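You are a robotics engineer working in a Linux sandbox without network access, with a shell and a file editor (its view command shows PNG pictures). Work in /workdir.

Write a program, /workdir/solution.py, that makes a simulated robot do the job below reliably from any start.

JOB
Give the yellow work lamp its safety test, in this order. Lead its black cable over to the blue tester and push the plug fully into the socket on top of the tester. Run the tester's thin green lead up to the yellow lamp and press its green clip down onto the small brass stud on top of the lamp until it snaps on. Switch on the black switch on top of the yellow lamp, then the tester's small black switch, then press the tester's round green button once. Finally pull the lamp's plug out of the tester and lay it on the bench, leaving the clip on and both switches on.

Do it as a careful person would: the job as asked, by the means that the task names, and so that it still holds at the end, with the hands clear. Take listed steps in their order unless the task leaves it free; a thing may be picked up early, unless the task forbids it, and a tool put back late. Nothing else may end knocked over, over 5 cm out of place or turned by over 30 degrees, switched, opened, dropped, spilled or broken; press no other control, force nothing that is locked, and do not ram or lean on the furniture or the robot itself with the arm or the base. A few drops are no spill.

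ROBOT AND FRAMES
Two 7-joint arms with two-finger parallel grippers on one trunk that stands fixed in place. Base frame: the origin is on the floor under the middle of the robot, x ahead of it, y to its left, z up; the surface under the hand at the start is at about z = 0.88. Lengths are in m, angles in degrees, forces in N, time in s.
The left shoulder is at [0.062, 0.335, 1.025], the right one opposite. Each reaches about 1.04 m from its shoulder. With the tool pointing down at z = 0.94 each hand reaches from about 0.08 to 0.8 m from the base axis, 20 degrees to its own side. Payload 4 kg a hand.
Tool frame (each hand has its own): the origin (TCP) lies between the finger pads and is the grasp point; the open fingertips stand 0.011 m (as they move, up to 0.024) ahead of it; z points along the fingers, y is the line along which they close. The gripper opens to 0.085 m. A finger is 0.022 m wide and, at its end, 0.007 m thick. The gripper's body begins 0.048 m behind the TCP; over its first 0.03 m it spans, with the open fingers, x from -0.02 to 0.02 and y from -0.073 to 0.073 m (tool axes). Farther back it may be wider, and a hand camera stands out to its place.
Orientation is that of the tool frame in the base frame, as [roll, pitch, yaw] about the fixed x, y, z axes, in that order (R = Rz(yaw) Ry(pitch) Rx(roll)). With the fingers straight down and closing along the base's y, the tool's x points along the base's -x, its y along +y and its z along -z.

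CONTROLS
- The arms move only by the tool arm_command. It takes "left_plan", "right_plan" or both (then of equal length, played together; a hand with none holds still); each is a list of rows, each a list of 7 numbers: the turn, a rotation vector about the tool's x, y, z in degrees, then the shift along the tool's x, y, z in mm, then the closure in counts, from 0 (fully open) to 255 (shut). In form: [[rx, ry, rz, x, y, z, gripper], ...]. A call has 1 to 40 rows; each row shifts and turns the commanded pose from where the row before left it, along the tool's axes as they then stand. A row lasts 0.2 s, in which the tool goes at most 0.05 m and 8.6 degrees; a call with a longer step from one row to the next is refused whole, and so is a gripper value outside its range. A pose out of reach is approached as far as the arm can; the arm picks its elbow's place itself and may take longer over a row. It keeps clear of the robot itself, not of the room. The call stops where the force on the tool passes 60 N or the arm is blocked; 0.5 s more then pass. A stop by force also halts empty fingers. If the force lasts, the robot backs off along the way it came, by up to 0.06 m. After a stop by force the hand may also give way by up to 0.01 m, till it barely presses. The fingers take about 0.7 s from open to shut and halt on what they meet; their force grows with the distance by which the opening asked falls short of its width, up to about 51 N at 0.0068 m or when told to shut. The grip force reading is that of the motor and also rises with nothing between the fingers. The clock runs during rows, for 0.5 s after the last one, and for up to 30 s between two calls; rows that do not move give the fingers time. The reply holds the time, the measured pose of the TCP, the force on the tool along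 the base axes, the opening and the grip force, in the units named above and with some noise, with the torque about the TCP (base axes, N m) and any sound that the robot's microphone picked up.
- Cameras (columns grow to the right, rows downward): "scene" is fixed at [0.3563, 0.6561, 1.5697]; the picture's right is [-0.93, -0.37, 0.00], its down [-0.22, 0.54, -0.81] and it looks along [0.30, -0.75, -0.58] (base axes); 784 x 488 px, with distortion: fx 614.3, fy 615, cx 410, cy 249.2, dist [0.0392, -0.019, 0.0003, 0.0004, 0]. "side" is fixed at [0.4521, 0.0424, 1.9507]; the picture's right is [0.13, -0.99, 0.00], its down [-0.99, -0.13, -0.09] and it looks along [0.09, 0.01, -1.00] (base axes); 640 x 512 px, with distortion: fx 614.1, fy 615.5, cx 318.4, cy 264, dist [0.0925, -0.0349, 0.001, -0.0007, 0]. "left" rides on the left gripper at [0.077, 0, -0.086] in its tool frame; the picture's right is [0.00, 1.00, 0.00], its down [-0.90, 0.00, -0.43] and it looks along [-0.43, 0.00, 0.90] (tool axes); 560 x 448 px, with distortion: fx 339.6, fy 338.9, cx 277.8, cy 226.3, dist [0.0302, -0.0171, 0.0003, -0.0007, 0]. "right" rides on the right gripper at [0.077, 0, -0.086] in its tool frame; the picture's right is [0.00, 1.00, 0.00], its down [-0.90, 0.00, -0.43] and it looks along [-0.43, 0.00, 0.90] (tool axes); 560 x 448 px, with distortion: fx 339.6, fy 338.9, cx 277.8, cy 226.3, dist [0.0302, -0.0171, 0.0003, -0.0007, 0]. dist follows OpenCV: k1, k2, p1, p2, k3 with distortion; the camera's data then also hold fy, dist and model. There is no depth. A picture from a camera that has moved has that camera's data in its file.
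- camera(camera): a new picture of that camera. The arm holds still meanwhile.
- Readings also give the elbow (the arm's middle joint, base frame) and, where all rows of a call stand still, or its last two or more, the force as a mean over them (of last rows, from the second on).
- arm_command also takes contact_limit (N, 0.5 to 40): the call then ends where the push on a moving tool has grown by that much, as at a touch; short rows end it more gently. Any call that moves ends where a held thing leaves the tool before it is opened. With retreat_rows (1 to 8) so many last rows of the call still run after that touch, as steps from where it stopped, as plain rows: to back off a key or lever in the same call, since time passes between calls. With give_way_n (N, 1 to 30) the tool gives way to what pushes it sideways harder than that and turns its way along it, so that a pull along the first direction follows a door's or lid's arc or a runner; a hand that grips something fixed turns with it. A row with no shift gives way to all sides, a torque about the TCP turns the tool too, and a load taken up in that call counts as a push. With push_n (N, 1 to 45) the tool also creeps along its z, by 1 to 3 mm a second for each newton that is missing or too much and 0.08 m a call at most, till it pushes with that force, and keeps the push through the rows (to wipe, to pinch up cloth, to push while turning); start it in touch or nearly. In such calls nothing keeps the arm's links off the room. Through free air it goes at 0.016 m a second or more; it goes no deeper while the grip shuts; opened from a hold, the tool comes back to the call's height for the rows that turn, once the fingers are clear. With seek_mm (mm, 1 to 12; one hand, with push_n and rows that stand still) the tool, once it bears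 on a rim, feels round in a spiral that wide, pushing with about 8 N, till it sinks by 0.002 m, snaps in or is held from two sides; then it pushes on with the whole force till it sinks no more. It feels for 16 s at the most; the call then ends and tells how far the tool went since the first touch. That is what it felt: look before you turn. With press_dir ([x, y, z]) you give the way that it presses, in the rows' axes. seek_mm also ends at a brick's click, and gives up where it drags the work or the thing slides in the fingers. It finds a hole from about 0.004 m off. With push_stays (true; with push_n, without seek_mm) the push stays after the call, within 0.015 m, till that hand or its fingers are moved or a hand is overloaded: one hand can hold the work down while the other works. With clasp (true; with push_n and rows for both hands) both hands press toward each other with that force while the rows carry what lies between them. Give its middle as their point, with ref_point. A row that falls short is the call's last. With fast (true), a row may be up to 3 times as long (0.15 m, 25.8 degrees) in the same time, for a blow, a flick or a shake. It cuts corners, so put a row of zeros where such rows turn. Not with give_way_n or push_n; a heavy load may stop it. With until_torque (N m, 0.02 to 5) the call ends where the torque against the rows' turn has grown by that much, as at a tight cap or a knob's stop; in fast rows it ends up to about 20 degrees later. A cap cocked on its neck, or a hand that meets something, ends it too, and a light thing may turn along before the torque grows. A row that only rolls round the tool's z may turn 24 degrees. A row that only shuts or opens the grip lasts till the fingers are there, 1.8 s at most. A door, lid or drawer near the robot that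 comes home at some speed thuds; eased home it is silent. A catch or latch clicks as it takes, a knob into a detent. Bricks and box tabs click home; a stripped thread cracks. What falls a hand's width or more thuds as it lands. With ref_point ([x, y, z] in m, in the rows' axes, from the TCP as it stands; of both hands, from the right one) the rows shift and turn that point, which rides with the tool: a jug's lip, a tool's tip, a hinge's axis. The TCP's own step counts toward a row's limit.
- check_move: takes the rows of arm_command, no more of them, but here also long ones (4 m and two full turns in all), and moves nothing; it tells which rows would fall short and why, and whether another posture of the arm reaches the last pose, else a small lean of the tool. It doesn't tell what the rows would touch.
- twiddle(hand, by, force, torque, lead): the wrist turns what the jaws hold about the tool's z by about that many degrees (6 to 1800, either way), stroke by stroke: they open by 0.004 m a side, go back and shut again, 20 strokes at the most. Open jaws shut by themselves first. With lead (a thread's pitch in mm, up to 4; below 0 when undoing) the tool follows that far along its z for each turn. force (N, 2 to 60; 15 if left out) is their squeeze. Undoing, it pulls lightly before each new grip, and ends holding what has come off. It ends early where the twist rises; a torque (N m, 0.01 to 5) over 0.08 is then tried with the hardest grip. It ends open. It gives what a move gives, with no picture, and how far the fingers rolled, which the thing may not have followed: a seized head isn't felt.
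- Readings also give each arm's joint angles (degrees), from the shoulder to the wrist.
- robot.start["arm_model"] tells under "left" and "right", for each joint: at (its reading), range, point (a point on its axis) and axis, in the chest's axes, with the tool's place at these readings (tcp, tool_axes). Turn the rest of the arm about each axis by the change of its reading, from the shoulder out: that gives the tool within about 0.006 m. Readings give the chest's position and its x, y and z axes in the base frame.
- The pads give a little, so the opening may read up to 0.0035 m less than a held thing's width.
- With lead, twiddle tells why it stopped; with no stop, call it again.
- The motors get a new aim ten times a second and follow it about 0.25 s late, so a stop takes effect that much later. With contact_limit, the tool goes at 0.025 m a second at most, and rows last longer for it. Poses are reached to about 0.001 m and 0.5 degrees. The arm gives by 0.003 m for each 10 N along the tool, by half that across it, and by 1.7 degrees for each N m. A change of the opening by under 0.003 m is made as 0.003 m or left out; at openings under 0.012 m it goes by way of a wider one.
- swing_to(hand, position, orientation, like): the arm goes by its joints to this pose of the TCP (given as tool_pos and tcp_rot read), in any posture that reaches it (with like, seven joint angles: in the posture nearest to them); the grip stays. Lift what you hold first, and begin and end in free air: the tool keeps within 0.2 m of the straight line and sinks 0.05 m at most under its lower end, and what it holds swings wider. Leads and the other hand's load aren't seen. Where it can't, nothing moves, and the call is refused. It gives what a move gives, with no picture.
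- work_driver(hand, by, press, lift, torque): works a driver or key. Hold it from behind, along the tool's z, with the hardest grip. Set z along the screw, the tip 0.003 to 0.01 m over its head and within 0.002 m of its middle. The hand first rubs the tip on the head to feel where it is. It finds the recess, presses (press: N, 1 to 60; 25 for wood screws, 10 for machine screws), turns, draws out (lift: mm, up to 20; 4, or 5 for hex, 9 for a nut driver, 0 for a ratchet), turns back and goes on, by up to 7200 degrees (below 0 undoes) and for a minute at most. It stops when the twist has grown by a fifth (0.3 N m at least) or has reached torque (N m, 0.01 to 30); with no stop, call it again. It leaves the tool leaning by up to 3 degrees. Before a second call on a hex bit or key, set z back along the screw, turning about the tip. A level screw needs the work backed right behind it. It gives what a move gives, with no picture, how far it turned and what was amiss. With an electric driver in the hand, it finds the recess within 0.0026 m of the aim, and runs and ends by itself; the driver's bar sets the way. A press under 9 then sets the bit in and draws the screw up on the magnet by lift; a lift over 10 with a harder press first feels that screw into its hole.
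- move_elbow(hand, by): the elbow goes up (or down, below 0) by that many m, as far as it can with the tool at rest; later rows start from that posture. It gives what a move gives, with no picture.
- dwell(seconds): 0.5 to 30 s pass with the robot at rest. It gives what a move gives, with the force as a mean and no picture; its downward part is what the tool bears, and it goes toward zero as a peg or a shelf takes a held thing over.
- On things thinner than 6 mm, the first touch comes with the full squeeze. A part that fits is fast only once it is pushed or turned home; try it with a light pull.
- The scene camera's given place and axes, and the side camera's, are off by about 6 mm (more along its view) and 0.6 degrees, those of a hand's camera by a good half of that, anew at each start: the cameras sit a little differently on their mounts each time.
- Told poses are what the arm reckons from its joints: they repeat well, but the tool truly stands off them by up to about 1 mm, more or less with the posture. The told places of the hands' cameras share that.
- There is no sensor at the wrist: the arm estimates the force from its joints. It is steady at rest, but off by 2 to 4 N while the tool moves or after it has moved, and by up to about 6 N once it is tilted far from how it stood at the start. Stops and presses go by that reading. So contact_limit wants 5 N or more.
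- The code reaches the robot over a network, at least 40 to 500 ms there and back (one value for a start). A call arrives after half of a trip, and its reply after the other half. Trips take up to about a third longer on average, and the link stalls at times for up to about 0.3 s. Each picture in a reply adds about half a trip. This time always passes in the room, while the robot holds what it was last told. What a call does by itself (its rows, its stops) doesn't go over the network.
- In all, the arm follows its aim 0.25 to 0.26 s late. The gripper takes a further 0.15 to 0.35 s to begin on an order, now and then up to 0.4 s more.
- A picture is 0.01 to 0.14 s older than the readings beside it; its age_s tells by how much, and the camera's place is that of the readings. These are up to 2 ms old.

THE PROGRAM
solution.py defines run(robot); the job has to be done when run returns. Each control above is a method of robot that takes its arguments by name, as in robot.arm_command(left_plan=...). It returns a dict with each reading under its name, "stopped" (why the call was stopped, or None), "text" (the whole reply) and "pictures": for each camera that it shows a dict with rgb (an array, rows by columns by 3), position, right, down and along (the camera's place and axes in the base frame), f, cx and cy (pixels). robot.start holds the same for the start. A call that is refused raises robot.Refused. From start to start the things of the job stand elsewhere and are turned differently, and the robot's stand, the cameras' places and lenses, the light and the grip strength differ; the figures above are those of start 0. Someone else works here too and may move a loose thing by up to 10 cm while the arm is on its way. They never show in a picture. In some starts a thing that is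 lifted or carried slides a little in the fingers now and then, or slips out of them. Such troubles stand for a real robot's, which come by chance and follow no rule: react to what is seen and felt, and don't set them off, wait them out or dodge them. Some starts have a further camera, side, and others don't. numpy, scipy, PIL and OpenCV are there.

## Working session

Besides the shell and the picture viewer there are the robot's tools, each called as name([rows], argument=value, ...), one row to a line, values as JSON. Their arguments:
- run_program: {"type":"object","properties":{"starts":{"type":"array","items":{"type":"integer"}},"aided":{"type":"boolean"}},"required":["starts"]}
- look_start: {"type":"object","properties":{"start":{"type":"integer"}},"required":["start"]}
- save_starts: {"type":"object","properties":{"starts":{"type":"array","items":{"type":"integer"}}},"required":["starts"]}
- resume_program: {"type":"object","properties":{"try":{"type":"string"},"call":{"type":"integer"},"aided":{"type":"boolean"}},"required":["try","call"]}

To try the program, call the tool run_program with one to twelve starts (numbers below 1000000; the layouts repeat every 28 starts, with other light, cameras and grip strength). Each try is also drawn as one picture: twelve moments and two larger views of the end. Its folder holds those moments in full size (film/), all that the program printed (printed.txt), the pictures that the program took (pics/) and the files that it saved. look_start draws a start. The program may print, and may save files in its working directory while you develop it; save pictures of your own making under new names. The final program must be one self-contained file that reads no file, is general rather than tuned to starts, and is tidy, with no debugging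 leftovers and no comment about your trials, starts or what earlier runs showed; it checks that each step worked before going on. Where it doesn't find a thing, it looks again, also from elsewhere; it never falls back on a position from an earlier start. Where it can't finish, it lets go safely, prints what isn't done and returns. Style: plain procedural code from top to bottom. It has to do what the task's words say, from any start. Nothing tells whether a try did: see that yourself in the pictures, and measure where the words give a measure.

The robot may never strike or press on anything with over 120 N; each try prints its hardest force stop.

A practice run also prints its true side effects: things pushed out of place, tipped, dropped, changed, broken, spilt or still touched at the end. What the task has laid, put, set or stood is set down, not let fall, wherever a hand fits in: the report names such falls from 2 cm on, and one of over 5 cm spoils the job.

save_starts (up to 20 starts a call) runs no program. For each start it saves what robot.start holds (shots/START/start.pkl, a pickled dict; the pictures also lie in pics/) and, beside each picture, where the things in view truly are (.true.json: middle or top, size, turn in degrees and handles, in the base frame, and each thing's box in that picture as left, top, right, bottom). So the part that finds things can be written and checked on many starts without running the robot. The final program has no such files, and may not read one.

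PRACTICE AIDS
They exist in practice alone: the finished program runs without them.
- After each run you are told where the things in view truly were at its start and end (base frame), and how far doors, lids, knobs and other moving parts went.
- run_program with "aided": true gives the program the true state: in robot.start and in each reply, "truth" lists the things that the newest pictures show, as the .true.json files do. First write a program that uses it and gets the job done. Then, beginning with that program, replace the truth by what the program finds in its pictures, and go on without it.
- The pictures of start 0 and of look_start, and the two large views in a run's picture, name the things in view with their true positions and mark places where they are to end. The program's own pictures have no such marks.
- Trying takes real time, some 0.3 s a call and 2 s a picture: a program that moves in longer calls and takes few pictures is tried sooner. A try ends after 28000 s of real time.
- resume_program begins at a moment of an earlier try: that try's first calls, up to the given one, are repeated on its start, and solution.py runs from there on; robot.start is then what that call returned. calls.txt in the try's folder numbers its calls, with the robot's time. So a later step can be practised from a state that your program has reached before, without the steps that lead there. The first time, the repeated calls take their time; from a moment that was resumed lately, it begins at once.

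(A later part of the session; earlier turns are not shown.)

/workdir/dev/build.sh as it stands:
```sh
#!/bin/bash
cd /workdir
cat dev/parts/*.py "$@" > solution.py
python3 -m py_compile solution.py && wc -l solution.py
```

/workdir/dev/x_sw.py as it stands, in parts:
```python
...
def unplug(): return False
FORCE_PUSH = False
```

```bash
cd /workdir && awk '/turn_lever/{f=1} f' runs/041_start346/trace.txt | cut -c1-230 | head -34; sed -i 's/^FORCE_PUSH = False/FORCE_PUSH = True/' dev/x_sw.py; dev/build.sh dev/trace.py dev/x_sw.py
```

```text
 222.3    turn_lever right tester arr(6, 4, 4)
 226.5      #18 arm_c R 14  [535.4, -84.3, 998.5] [179.7, -30.1, 0.0] q [11, 23, -36, 101, 48, 47, -72] F [-1.6, -0.7, 1.6] w 0.0224 
 227.8      #19 move_ R 0  [535.3, -84.6, 998.9] [179.7, -30.1, 0.0] q [18, 21, -27, 101, 43, 44, -68] F [0.2, -0.4, 0.8] w 0.0224 
 227.8      travel right [[535.5, -84.5, 998.9] [180.0, -30.0, -0.0]] -> True
 230.0      #20 arm_c R 9 {'contact_limit': 8} [545.4, -84.8, 981.6] [179.6, -30.1, 0.1] q [18, 23, -25, 101, 45, 42, -70] F [-2.2, -1.0, 5.3] w 0.0228 ['stopped in row 7 (right hand): the force on the tool changed']
 231.2      #21 arm_c R 3  [535.5, -84.7, 997.9] [179.7, -30.1, 0.0] q [18, 21, -26, 101, 43, 44, -68] F [-0.9, 0.7, 1.3] w 0.0224 
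 231.2      #22 pic right
 231.2      fit (v22) [[569.0, -84.5, 941.0] [30.0, 0.0, -90.0]] (4,2) -> ([[570.0, -84.8, 941.1] [29.8, 0.9, -89.6]],0.548)
 231.2      fit (v22) [[569.0, -84.5, 941.0] [-30.0, 0.0, -90.0]] (4,2) -> ([[569.0, -84.5, 941.0] [-30.0, 0.0, -90.0]],0.000)
 231.2      switch_is_on v22 [[569.0, -84.5, 941.0] [0.0, 0.0, -90.0]] False -> False
 231.2    turn_lever -> False cpu 0.5
 231.2    push_lever 20
 233.9      #23 arm_c R 7  [527.2, -84.7, 1024.5] [-179.7, 0.1, 0.2] q [10, 35, -34, 67, 18, 83, -41] F [-0.6, -0.1, -0.6] w 0.0 
 235.4      #24 move_ R 0  [527.3, -85.0, 1024.9] [-179.8, 0.1, 0.1] q [16, 33, -20, 68, 11, 81, -35] F [0.2, -0.2, 1.8] w 0.0 
 235.4      travel right [[527.0, -84.5, 1026.0] [180.0, 0.0, 0.0]] -> True
 238.3      #25 arm_c R 11 {'contact_limit': 10} [527.6, -84.3, 974.3] [-179.7, 0.0, 0.1] q [16, 34, -20, 74, 11, 73, -36] F [-0.9, -1.1, 2.2] w 0.0 
 241.1      #26 arm_c R 10 {'contact_limit': 20} [560.2, -84.9, 975.2] [-179.7, 0.0, 0.1] q [16, 38, -19, 67, 12, 76, -34] F [-2.0, -1.2, 1.1] w 0.0 ['heard: click']
 243.2      #27 arm_c R 7  [527.4, -84.7, 1025.0] [-179.7, 0.0, 0.1] q [17, 32, -19, 68, 10, 81, -35] F [-1.3, -0.3, -0.1] w 0.0 
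 243.2      #28 pic right
 243.2      fit (v28) [[569.0, -84.5, 941.0] [30.0, 0.0, -90.0]] (4,2) -> ([[569.0, -84.8, 941.0] [30.0, -0.2, -90.2]],0.182)
 243.2      fit (v28) [[569.0, -84.5, 941.0] [-30.0, 0.0, -90.0]] (4,2) -> ([[570.3, -84.9, 940.9] [-30.9, 0.3, -90.2]],0.833)
 243.2      switch_is_on v28 [[569.0, -84.5, 941.0] [0.0, 0.0, -90.0]] True -> True
 243.2    push_lever -> True
 243.2  switch_on -> True cpu 6.4
Done: switch the tester on
 243.2  run_test
 245.3    #29 arm_c R 4  [569.8, -140.0, 1020.5] [-179.7, 0.1, 0.1] q [11, 35, -18, 64, 10, 82, -27] F [-0.1, -0.4, 0.6] w 0.0 
 245.3    travel right [[569.0, -139.5, 1022.0] [180.0, 0.0, 0.0]] -> True
 245.3    #30 pic right
 245.3    display 1.0
 247.0    #31 arm_c R 4  [569.7, -139.6, 980.0] [-179.7, 0.0, 0.1] q [11, 36, -18, 70, 10, 76, -28] F [-0.8, -1.3, 2.8] w 0.0 
 249.7    #32 arm_c R 12 {'contact_limit': 12} [569.8, -139.3, 967.4] [-179.7, 0.0, 0.1] q [11, 37, -18, 71, 11, 74, -28] F [0.2, -3.0, 1.9] w 0.0 ['heard: click', 'stopped in row 10 (right hand): the force on the tool change']
 251.2    #33 arm_c R 4  [568.7, -140.0, 1021.4] [-179.7, 0.0, 0.1] q [11, 35, -18, 64, 10, 82, -27] F [0.4, -0.3, 0.0] w 0.0 
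 251.2    #34 pic right
2236 solution.py
```

resume_program(try="038_start352", call=89)

```text
start 352: the program ran to its end; ended at 241 s after 32 calls; force stops 0; side effects: none; picture: runs/042_start352/film.png
truly, at the start (base frame, m): yellow task lamp plug middle [0.748, 0.105, 0.902], turned 11.0 degrees; test outlet on top of the appliance tester middle [0.65, -0.195, 0.958], turned 90.0 degrees; yellow task lamp middle [0.867, 0.073, 0.967], turned 110.0 degrees; yellow task lamp switch middle [0.872, 0.075, 1.06], turned to -0.0 degrees (shut 0.0, open 60.0); appliance tester power switch middle [0.615, -0.035, 0.95], turned to -0.0 degrees (shut 0.0, open 60.0); appliance tester test button middle [0.62, -0.09, 0.944], slid to -0.0 (shut 0.0, open 0.004); red task lamp switch middle [0.695, 0.43, 1.06], turned to -0.0 degrees (shut 0.0, open 60.0); green earth clip middle [0.57, 0.12, 0.897], turned -90.0 degrees; red task lamp middle [0.7, 0.43, 0.967], turned -90.0 degrees; white flex offcut middle [0.432, 0.025, 0.883]; voltage pen switch middle [0.467, -0.333, 0.908], turned to -0.0 degrees (shut 0.0, open 60.0); electrician bench first drawer middle [0.576, 0.209, 0.762], slid to 0.0 (shut 0.0, open 0.34); earth test lead middle [0.509, -0.034, 0.883]
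truly, at the end (base frame, m): yellow task lamp plug middle [0.65, -0.195, 0.98], turned 90.0 degrees; test outlet on top of the appliance tester middle [0.65, -0.195, 0.958], turned 90.0 degrees; yellow task lamp middle [0.867, 0.074, 0.967], turned 120.0 degrees; yellow task lamp switch middle [0.863, 0.072, 1.06], turned to 60.0 degrees (shut 0.0, open 60.0); appliance tester power switch middle [0.625, -0.035, 0.95], turned to 60.0 degrees (shut 0.0, open 60.0); appliance tester test button middle [0.62, -0.09, 0.944], slid to -0.0 (shut 0.0, open 0.004); heat gun dial middle [0.555, -0.6, 1.095], turned to 0.0 degrees (shut 0.0, open 120.0); red task lamp switch middle [0.695, 0.43, 1.06], turned to -0.0 degrees (shut 0.0, open 60.0); voltage pen switch middle [0.467, -0.333, 0.908], turned to -0.0 degrees (shut 0.0, open 60.0); voltage pen middle [0.457, -0.385, 0.891], turned 170.0 degrees; red task lamp middle [0.7, 0.43, 0.967], turned -90.0 degrees; cross screwdriver middle [0.803, -0.25, 1.465], turned -92.0 degrees
truly, parts that move: yellow task lamp switch turns from 0 (shut) to 60 (open) degrees: -0 at the start, -0 to 60 on the way, 60 at the end; appliance tester power switch turns from 0 (shut) to 60 (open) degrees: -0 at the start, -0 to 60 on the way, 60 at the end; appliance tester test button slides from 0 (shut) to 4 (open) mm: -0 at the start, -0 to 2.9 on the way, -0 at the end; red task lamp switch turns from 0 (shut) to 60 (open) degrees: -0 at the start, -0 to -0 on the way, -0 at the end; voltage pen switch turns from 0 (shut) to 60 (open) degrees: -0 at the start, -0 to -0 on the way, -0 at the end; electrician bench first drawer slides from 0 (shut) to 340 (open) mm: 0 at the start, 0 to 0 on the way, 0 at the end; heat gun dial turns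 from 0 (shut) to 120 (open) degrees: 0 at the start, 0 to 0 on the way, 0 at the end; electrician bench second drawer slides from 0 (shut) to 340 (open) mm: 0 at the start, 0 to 0 on the way, 0 at the end
Done: find the tester and the lamp
Done: plug the lamp into the tester
Done: snap the clip onto the stud
Done: switch the lamp on
Done: switch the tester on
Done: press the test button
Not done: unplug the lamp and lay the plug on the bench
Not done: see that the clip and both switches are still on
```

resume_program(try="036_start150", call=83)

```text
start 150: the program ran to its end; ended at 264 s after 32 calls; force stops 0; side effects: none; picture: runs/043_start150/film.png
truly, at the start (base frame, m): yellow task lamp plug middle [0.792, -0.186, 0.9], turned -58.0 degrees; test outlet on top of the appliance tester middle [0.6, -0.245, 0.958], turned 90.0 degrees; yellow task lamp middle [0.555, 0.208, 0.967], turned 13.0 degrees; yellow task lamp switch middle [0.556, 0.203, 1.06], turned to -0.0 degrees (shut 0.0, open 60.0); appliance tester power switch middle [0.565, -0.085, 0.95], turned to -0.0 degrees (shut 0.0, open 60.0); appliance tester test button middle [0.57, -0.14, 0.944], slid to -0.0 (shut 0.0, open 0.004); voltage pen switch middle [0.417, -0.383, 0.908], turned to -0.0 degrees (shut 0.0, open 60.0); voltage pen middle [0.407, -0.435, 0.891], turned 170.0 degrees; heat gun dial middle [0.505, -0.65, 1.095], turned to 0.0 degrees (shut 0.0, open 120.0); earth test lead middle [0.459, -0.084, 0.883]; white flex offcut middle [0.382, -0.025, 0.883]; electrician bench second drawer middle [0.526, -0.362, 0.762], slid to 0.0 (shut 0.0, open 0.34); green earth clip middle [0.52, 0.07, 0.897], turned -90.0 degrees; red task lamp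 switch middle [0.645, 0.38, 1.06], turned to -0.0 degrees (shut 0.0, open 60.0)
truly, at the end (base frame, m): yellow task lamp plug middle [0.6, -0.245, 0.979], turned -90.0 degrees; test outlet on top of the appliance tester middle [0.6, -0.245, 0.958], turned 90.0 degrees; yellow task lamp middle [0.555, 0.209, 0.967], turned 13.0 degrees; yellow task lamp switch middle [0.554, 0.213, 1.06], turned to 60.0 degrees (shut 0.0, open 60.0); appliance tester power switch middle [0.575, -0.085, 0.95], turned to 60.0 degrees (shut 0.0, open 60.0); appliance tester test button middle [0.57, -0.14, 0.944], slid to -0.0 (shut 0.0, open 0.004); green earth clip middle [0.594, 0.218, 1.071], turned -11.0 degrees; red task lamp switch middle [0.645, 0.38, 1.06], turned to -0.0 degrees (shut 0.0, open 60.0); heat gun dial middle [0.505, -0.65, 1.095], turned to 0.0 degrees (shut 0.0, open 120.0); red task lamp middle [0.65, 0.38, 0.967], turned -90.0 degrees; voltage pen middle [0.407, -0.435, 0.891], turned 170.0 degrees; cross screwdriver middle [0.753, -0.3, 1.465], turned -92.0 degrees; ceiling rose middle [0.76, 0.26, 1.467], turned -89.0 degrees; ceiling rose middle [0.76, 0.16, 1.467], turned -88.0 degrees
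truly, parts that move: yellow task lamp switch turns from 0 (shut) to 60 (open) degrees: -0 at the start, -0 to 60 on the way, 60 at the end; appliance tester power switch turns from 0 (shut) to 60 (open) degrees: -0 at the start, -0 to 60 on the way, 60 at the end; appliance tester test button slides from 0 (shut) to 4 (open) mm: -0 at the start, -0 to 3.5 on the way, -0 at the end; voltage pen switch turns from 0 (shut) to 60 (open) degrees: -0 at the start, -0 to -0 on the way, -0 at the end; heat gun dial turns from 0 (shut) to 120 (open) degrees: 0 at the start, 0 to 0 on the way, 0 at the end; electrician bench second drawer slides from 0 (shut) to 340 (open) mm: 0 at the start, 0 to 0 on the way, 0 at the end; red task lamp switch turns from 0 (shut) to 60 (open) degrees: -0 at the start, -0 to -0 on the way, -0 at the end; electrician bench first drawer slides from 0 (shut) to 340 (open) mm: 0 at the start, 0 to 0 on the way, 0 at the end
Done: find the tester and the lamp
Done: plug the lamp into the tester
Done: snap the clip onto the stud
Done: switch the lamp on
Done: switch the tester on
Done: press the test button
Not done: unplug the lamp and lay the plug on the bench
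Not done: see that the clip and both switches are still on
```

```bash
cd /workdir && dev/build.sh && rm -rf dev/parts_043 && cp -r dev/parts dev/parts_043; for s in 355 383; do awk '/lay_down/{f=1} /push_plug_home/{f=0} /Done: plug/{exit} f' runs/039_start$s/trace.txt | grep -E "close_on|arm_c . [0-9]+ \{|arm_c . 1 |pic|best_find|WINDING|lay_down" | cut -c1-185 | head -52; echo; done
```

```text
2125 solution.py
  80.9    lay_down left plug (([[547.7, -194.7, 988.9] [0.0, 0.0, 90.0]],0),([[547.7, -194.7, 988.9] [-0.0, -0.0, -90.0]],4))
  92.3      #33 arm_c L 17 {'contact_limit': 6} [587.3, 87.5, 924.9] [-179.8, -30.0, 90.1] q [46, 58, 27, 45, 4, 95, -118] F [-2.9, 0.6, 1.9] w 0.0364 ['stopped in row 10 (left hand): t
  93.5      #34 arm_c L 1  [587.3, 87.6, 924.8] [-179.8, -30.0, 90.1] q [46, 58, 27, 45, 4, 95, -118] F [-2.4, 0.7, 1.1] w 0.0577 
  95.3    lay_down -> None cpu 5.4
 110.8      #42 pic scene
 110.8      #43 pic side
 114.2      #45 pic left
 114.2      #46 pic right
 117.4      #48 pic left
 117.4      #49 pic right
 119.5      #51 pic left
 119.5      #52 pic right
 121.4      #54 pic left
 121.4      #55 pic right
 128.9    #59 pic left
 132.2    #61 pic left
 132.2    best_find plug (v59,v61) [0.587, 0.095, 0.911] -> ([[530.5, 138.5, 910.2] [27.1, 0.4, 148.5]],0.576) cpu 11.4
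 146.1    #63 pic left
 148.8    #65 pic left
 148.8    best_find plug (v63,v65) [0.531, 0.138, 0.91] -> ([[529.6, 140.1, 907.8] [25.9, 0.6, 147.9]],0.756) cpu 0.7
 148.8      WINDING -67
 167.8    close_on right plug [[0.0, 7.8, 13.5] [-180.0, -30.0, -90.0]] 0.036
 167.8      #69 pic right
 169.7        #70 arm_c R 6 {'contact_limit': 6} [525.1, 134.7, 956.7] [179.8, -4.0, 58.4] q [37, 52, -22, 44, 17, 82, 6] F [1.0, 1.0, 0.0] w 0.0 
 171.3        #71 arm_c R 1  [525.1, 134.8, 956.8] [179.8, -4.0, 58.4] q [37, 52, -22, 44, 17, 82, 6] F [1.1, 1.0, 0.1] w 0.0588 
 173.5      #72 arm_c R 8 {'contact_limit': 12} [525.5, 137.2, 922.9] [179.7, -4.0, 58.4] q [37, 53, -22, 48, 18, 77, 5] F [1.1, -1.7, 2.0] w 0.0588 
 179.1      #73 arm_c R 1  [528.8, 136.3, 929.4] [179.3, -4.4, 58.1] q [37, 53, -22, 48, 18, 77, 5] F [2.0, -1.4, 8.3] w 0.0325 
 180.7      #74 arm_c R 1  [528.4, 135.9, 929.0] [179.2, -4.5, 58.1] q [37, 53, -22, 48, 18, 77, 5] F [0.5, 0.1, 0.3] w 0.0585 
 183.6    close_on -> False
 192.1    #80 pic left
 195.3    #82 pic left
 195.3    best_find plug (v80,v82) [0.526, 0.138, 0.907] -> ([[534.0, 158.0, 907.3] [36.1, -37.8, 124.7]],0.710) cpu 1.4
 195.3      WINDING -71
 211.8    close_on right plug [[0.0, 19.8, 12.8] [-180.0, -40.0, -90.0]] 0.036
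 211.8      #86 pic right
 213.9        #87 arm_c R 7 {'contact_limit': 6} [541.7, 123.8, 947.7] [-141.0, -4.1, 33.5] q [20, 55, -16, 52, -27, 75, 13] F [1.7, -2.1, 0.7] w 0.0 
 215.3        #88 arm_c R 1  [541.7, 123.8, 947.7] [-141.0, -4.1, 33.5] q [20, 55, -16, 52, -27, 75, 13] F [1.8, -2.1, 0.6] w 0.0588 
 217.3      #89 arm_c R 7 {'contact_limit': 12} [533.5, 138.9, 925.7] [-141.1, -4.2, 33.5] q [21, 56, -16, 54, -28, 72, 14] F [1.9, -2.4, 0.6] w 0.0588 
 219.1      #90 arm_c R 1  [532.9, 141.0, 931.8] [-140.6, -4.4, 33.4] q [21, 55, -16, 54, -28, 72, 13] F [2.2, -1.3, 6.3] w 0.0 
 221.1      #91 arm_c R 1  [533.4, 140.6, 931.8] [-140.6, -4.3, 33.4] q [21, 56, -16, 54, -28, 72, 13] F [1.4, -1.4, -1.5] w 0.0585 
 224.0    close_on -> False
 232.9    #97 pic left
 236.2    #99 pic left
 236.2    best_find plug (v97,v99) [0.532, 0.156, 0.908] -> ([[529.4, 198.8, 900.7] [-5.1, -75.3, 138.3]],0.850) cpu 0.7
 236.2      WINDING -65
 247.0    close_on left plug [[25.3, -0.0, 14.6] [180.0, -60.0, 180.0]] 0.040
 247.0      #101 pic left
 249.5        #102 arm_c L 9 {'contact_limit': 6} [536.5, 187.6, 946.9] [-179.3, 15.2, -46.4] q [9, 42, -24, 68, 21, 87, 14] F [-1.6, -1.0, 1.2] w 0.0 
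 250.9        #103 arm_c L 1  [536.7, 188.1, 947.1] [-179.6, 15.5, -46.1] q [9, 43, -24, 68, 21, 88, 14] F [-1.1, -0.7, 1.7] w 0.0624 
 252.7      #104 arm_c L 6 {'contact_limit': 12} [532.5, 191.9, 926.7] [-179.6, 15.5, -46.1] q [9, 43, -23, 71, 21, 84, 13] F [-1.3, 0.3, 1.3] w 0.0624 
 254.6      #105 arm_c L 1  [533.0, 192.0, 927.3] [-179.6, 15.4, -46.1] q [9, 43, -23, 71, 21, 84, 13] F [-0.9, -0.3, 1.7] w 0.04 
 254.6    close_on -> True

  77.8    lay_down left plug (([[550.4, -194.8, 989.0] [-0.0, 0.1, 90.2]],0),([[550.4, -194.8, 989.0] [0.0, -0.1, -89.8]],4))
  90.1      #35 arm_c L 16 {'contact_limit': 6} [590.1, 86.8, 923.1] [-179.7, -30.1, 89.7] q [44, 58, 21, 44, 8, 96, -120] F [0.4, 0.9, 2.0] w 0.036 ['stopped in row 10 (left hand): the
  91.5      #36 arm_c L 1  [590.1, 86.9, 923.0] [-179.7, -30.1, 89.7] q [44, 58, 21, 44, 8, 96, -120] F [0.9, 1.0, 1.4] w 0.058 
  93.5    lay_down -> None cpu 5.9
 110.5      #44 pic scene
 110.5      #45 pic side
 114.6      #47 pic left
 114.6      #48 pic right
 118.6      #50 pic left
 118.6      #51 pic right
 121.6      #53 pic left
 121.6      #54 pic right
 124.3      #56 pic left
 124.3      #57 pic right
 132.8    #61 pic left
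 136.4    #63 pic left
 136.4    best_find plug (v61,v63) [0.59, 0.095, 0.91] -> ([[531.4, 142.5, 907.9] [25.7, 0.5, 150.7]],0.649) cpu 10.1
 149.6    #65 pic left
 152.8    #67 pic left
 152.8    best_find plug (v65,v67) [0.531, 0.142, 0.908] -> ([[531.4, 142.5, 908.0] [26.5, -1.2, 150.1]],0.717) cpu 2.2
 152.8      WINDING -71
 173.6    close_on right plug [[0.0, 16.8, 13.5] [-180.0, -30.0, -90.0]] 0.036
 173.6      #72 pic right
 176.0        #73 arm_c R 6 {'contact_limit': 6} [526.4, 131.0, 958.8] [-178.7, -3.4, 59.5] q [34, 54, -32, 43, 24, 85, 5] F [0.6, 0.0, 0.6] w 0.0 
 178.0        #74 arm_c R 1  [526.3, 131.1, 959.1] [-178.7, -3.5, 59.5] q [34, 54, -32, 43, 24, 85, 5] F [0.6, 0.1, 0.8] w 0.058 
 180.4      #75 arm_c R 8 {'contact_limit': 12} [526.4, 132.8, 929.2] [-178.8, -3.5, 59.5] q [33, 55, -32, 46, 24, 80, 4] F [-0.1, 0.4, -0.3] w 0.0584 
 186.2      #76 arm_c R 1  [526.7, 133.3, 930.7] [-179.1, -3.9, 59.6] q [33, 55, -32, 47, 24, 80, 4] F [0.2, 1.0, 2.5] w 0.0464 
 187.6      #77 arm_c R 1  [527.0, 132.4, 928.6] [-178.7, -3.6, 59.6] q [33, 55, -32, 46, 24, 80, 4] F [-1.6, -0.3, -1.7] w 0.0584 
 189.5    close_on -> False
 197.9    #81 pic left
 201.7    #83 pic left
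 201.7    best_find plug (v81,v83) [0.531, 0.141, 0.909] -> ([[532.5, 146.3, 906.8] [35.0, -36.0, 130.7]],0.647) cpu 12.0
 201.7      WINDING -72
 233.3    close_on right plug [[0.0, 19.8, 12.8] [-180.0, -40.0, -90.0]] 0.036
 233.3      #88 pic right
 235.9        #89 arm_c R 7 {'contact_limit': 6} [543.1, 114.3, 948.1] [-143.2, -4.6, 38.0] q [20, 56, -17, 49, -24, 79, 15] F [1.1, 0.2, 0.0] w 0.0 
 237.7        #90 arm_c R 1  [543.1, 114.2, 948.1] [-143.2, -4.6, 38.0] q [20, 56, -17, 49, -24, 79, 15] F [1.2, 0.3, 0.2] w 0.058 
 239.8      #91 arm_c R 7 {'contact_limit': 12} [534.3, 128.6, 926.0] [-143.3, -4.6, 38.0] q [21, 56, -17, 51, -24, 75, 15] F [0.3, -0.8, 2.2] w 0.0584 
 241.8      #92 arm_c R 1  [534.3, 129.1, 934.2] [-142.5, -5.0, 37.9] q [21, 56, -18, 51, -24, 76, 15] F [-0.5, -2.6, 13.0] w 0.0 
 244.5      #93 arm_c R 1  [533.9, 128.9, 934.7] [-142.5, -4.9, 38.0] q [21, 56, -18, 51, -24, 76, 15] F [1.2, 1.0, 0.6] w 0.0588 
 247.8    close_on -> False
 257.3    #99 pic left
 261.1    #101 pic left
 261.1    best_find plug (v99,v101) [0.533, 0.145, 0.907] -> ([[521.8, 192.0, 899.9] [-5.0, -74.5, 144.2]],0.835) cpu 0.7
 261.1      WINDING -68
 274.4    close_on left plug [[25.3, -0.0, 14.6] [180.0, -60.0, 180.0]] 0.040
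 274.4      #104 pic left
 277.3        #105 arm_c L 8 {'contact_limit': 6} [530.1, 183.1, 948.8] [-179.4, 14.3, -40.3] q [13, 40, -14, 70, 13, 85, 12] F [-0.4, 0.3, -0.2] w 0.0 
 279.0        #106 arm_c L 1  [530.6, 183.6, 949.1] [-179.7, 14.5, -40.5] q [13, 40, -14, 69, 13, 86, 13] F [0.3, -0.6, 1.0] w 0.0628 
 281.0      #107 arm_c L 6 {'contact_limit': 12} [526.6, 187.2, 928.6] [-179.7, 14.5, -40.4] q [13, 41, -14, 72, 13, 82, 12] F [1.2, 0.0, 1.6] w 0.0628 
 283.1      #108 arm_c L 1  [526.8, 186.9, 929.1] [-179.6, 14.5, -40.4] q [13, 41, -14, 72, 13, 82, 12] F [0.9, 0.0, 4.3] w 0.04 
 283.1    close_on -> True
```

```bash
cd /workdir; cp solution.py /tmp/sol_before.py; dev/build.sh; cmp solution.py /tmp/sol_before.py && echo same; wc -l solution.py; awk 'length>120' solution.py | head; python3 -m pyflakes solution.py 2>&1 | head; python3 -c "import ast;ast.parse(open('solution.py').read())"; grep -n "open(\|pickle\|truth\|TRACE\|trace" solution.py | head -20; ls runs | tail
```

```text
2125 solution.py
same
2125 solution.py
python3.13: No module named pyflakes
131:    trace = np.sum(first[..., :3, :3] * second[..., :3, :3], axis=(-2, -1))
132:    return np.degrees(np.arccos(np.clip((trace - 1) / 2, -1, 1)))
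337:def trace(hand, routes, width, load=None, leave_out=()):
541:        cost = trace(hand, routes, width, load, leave_out)
1750:        clear = np.isfinite(trace(hand, [way], opening(hand), load_of("plug", known["hold"]))[0])
1949:    if not np.isfinite(trace(hand, [poses[1:]], 0.022, None, (f"{name} switch", CASES[name]))[0]):
039_start359
039_start360
039_start361
039_start362
039_start363
039_start383
040_start346
041_start346
042_start352
043_start150
```

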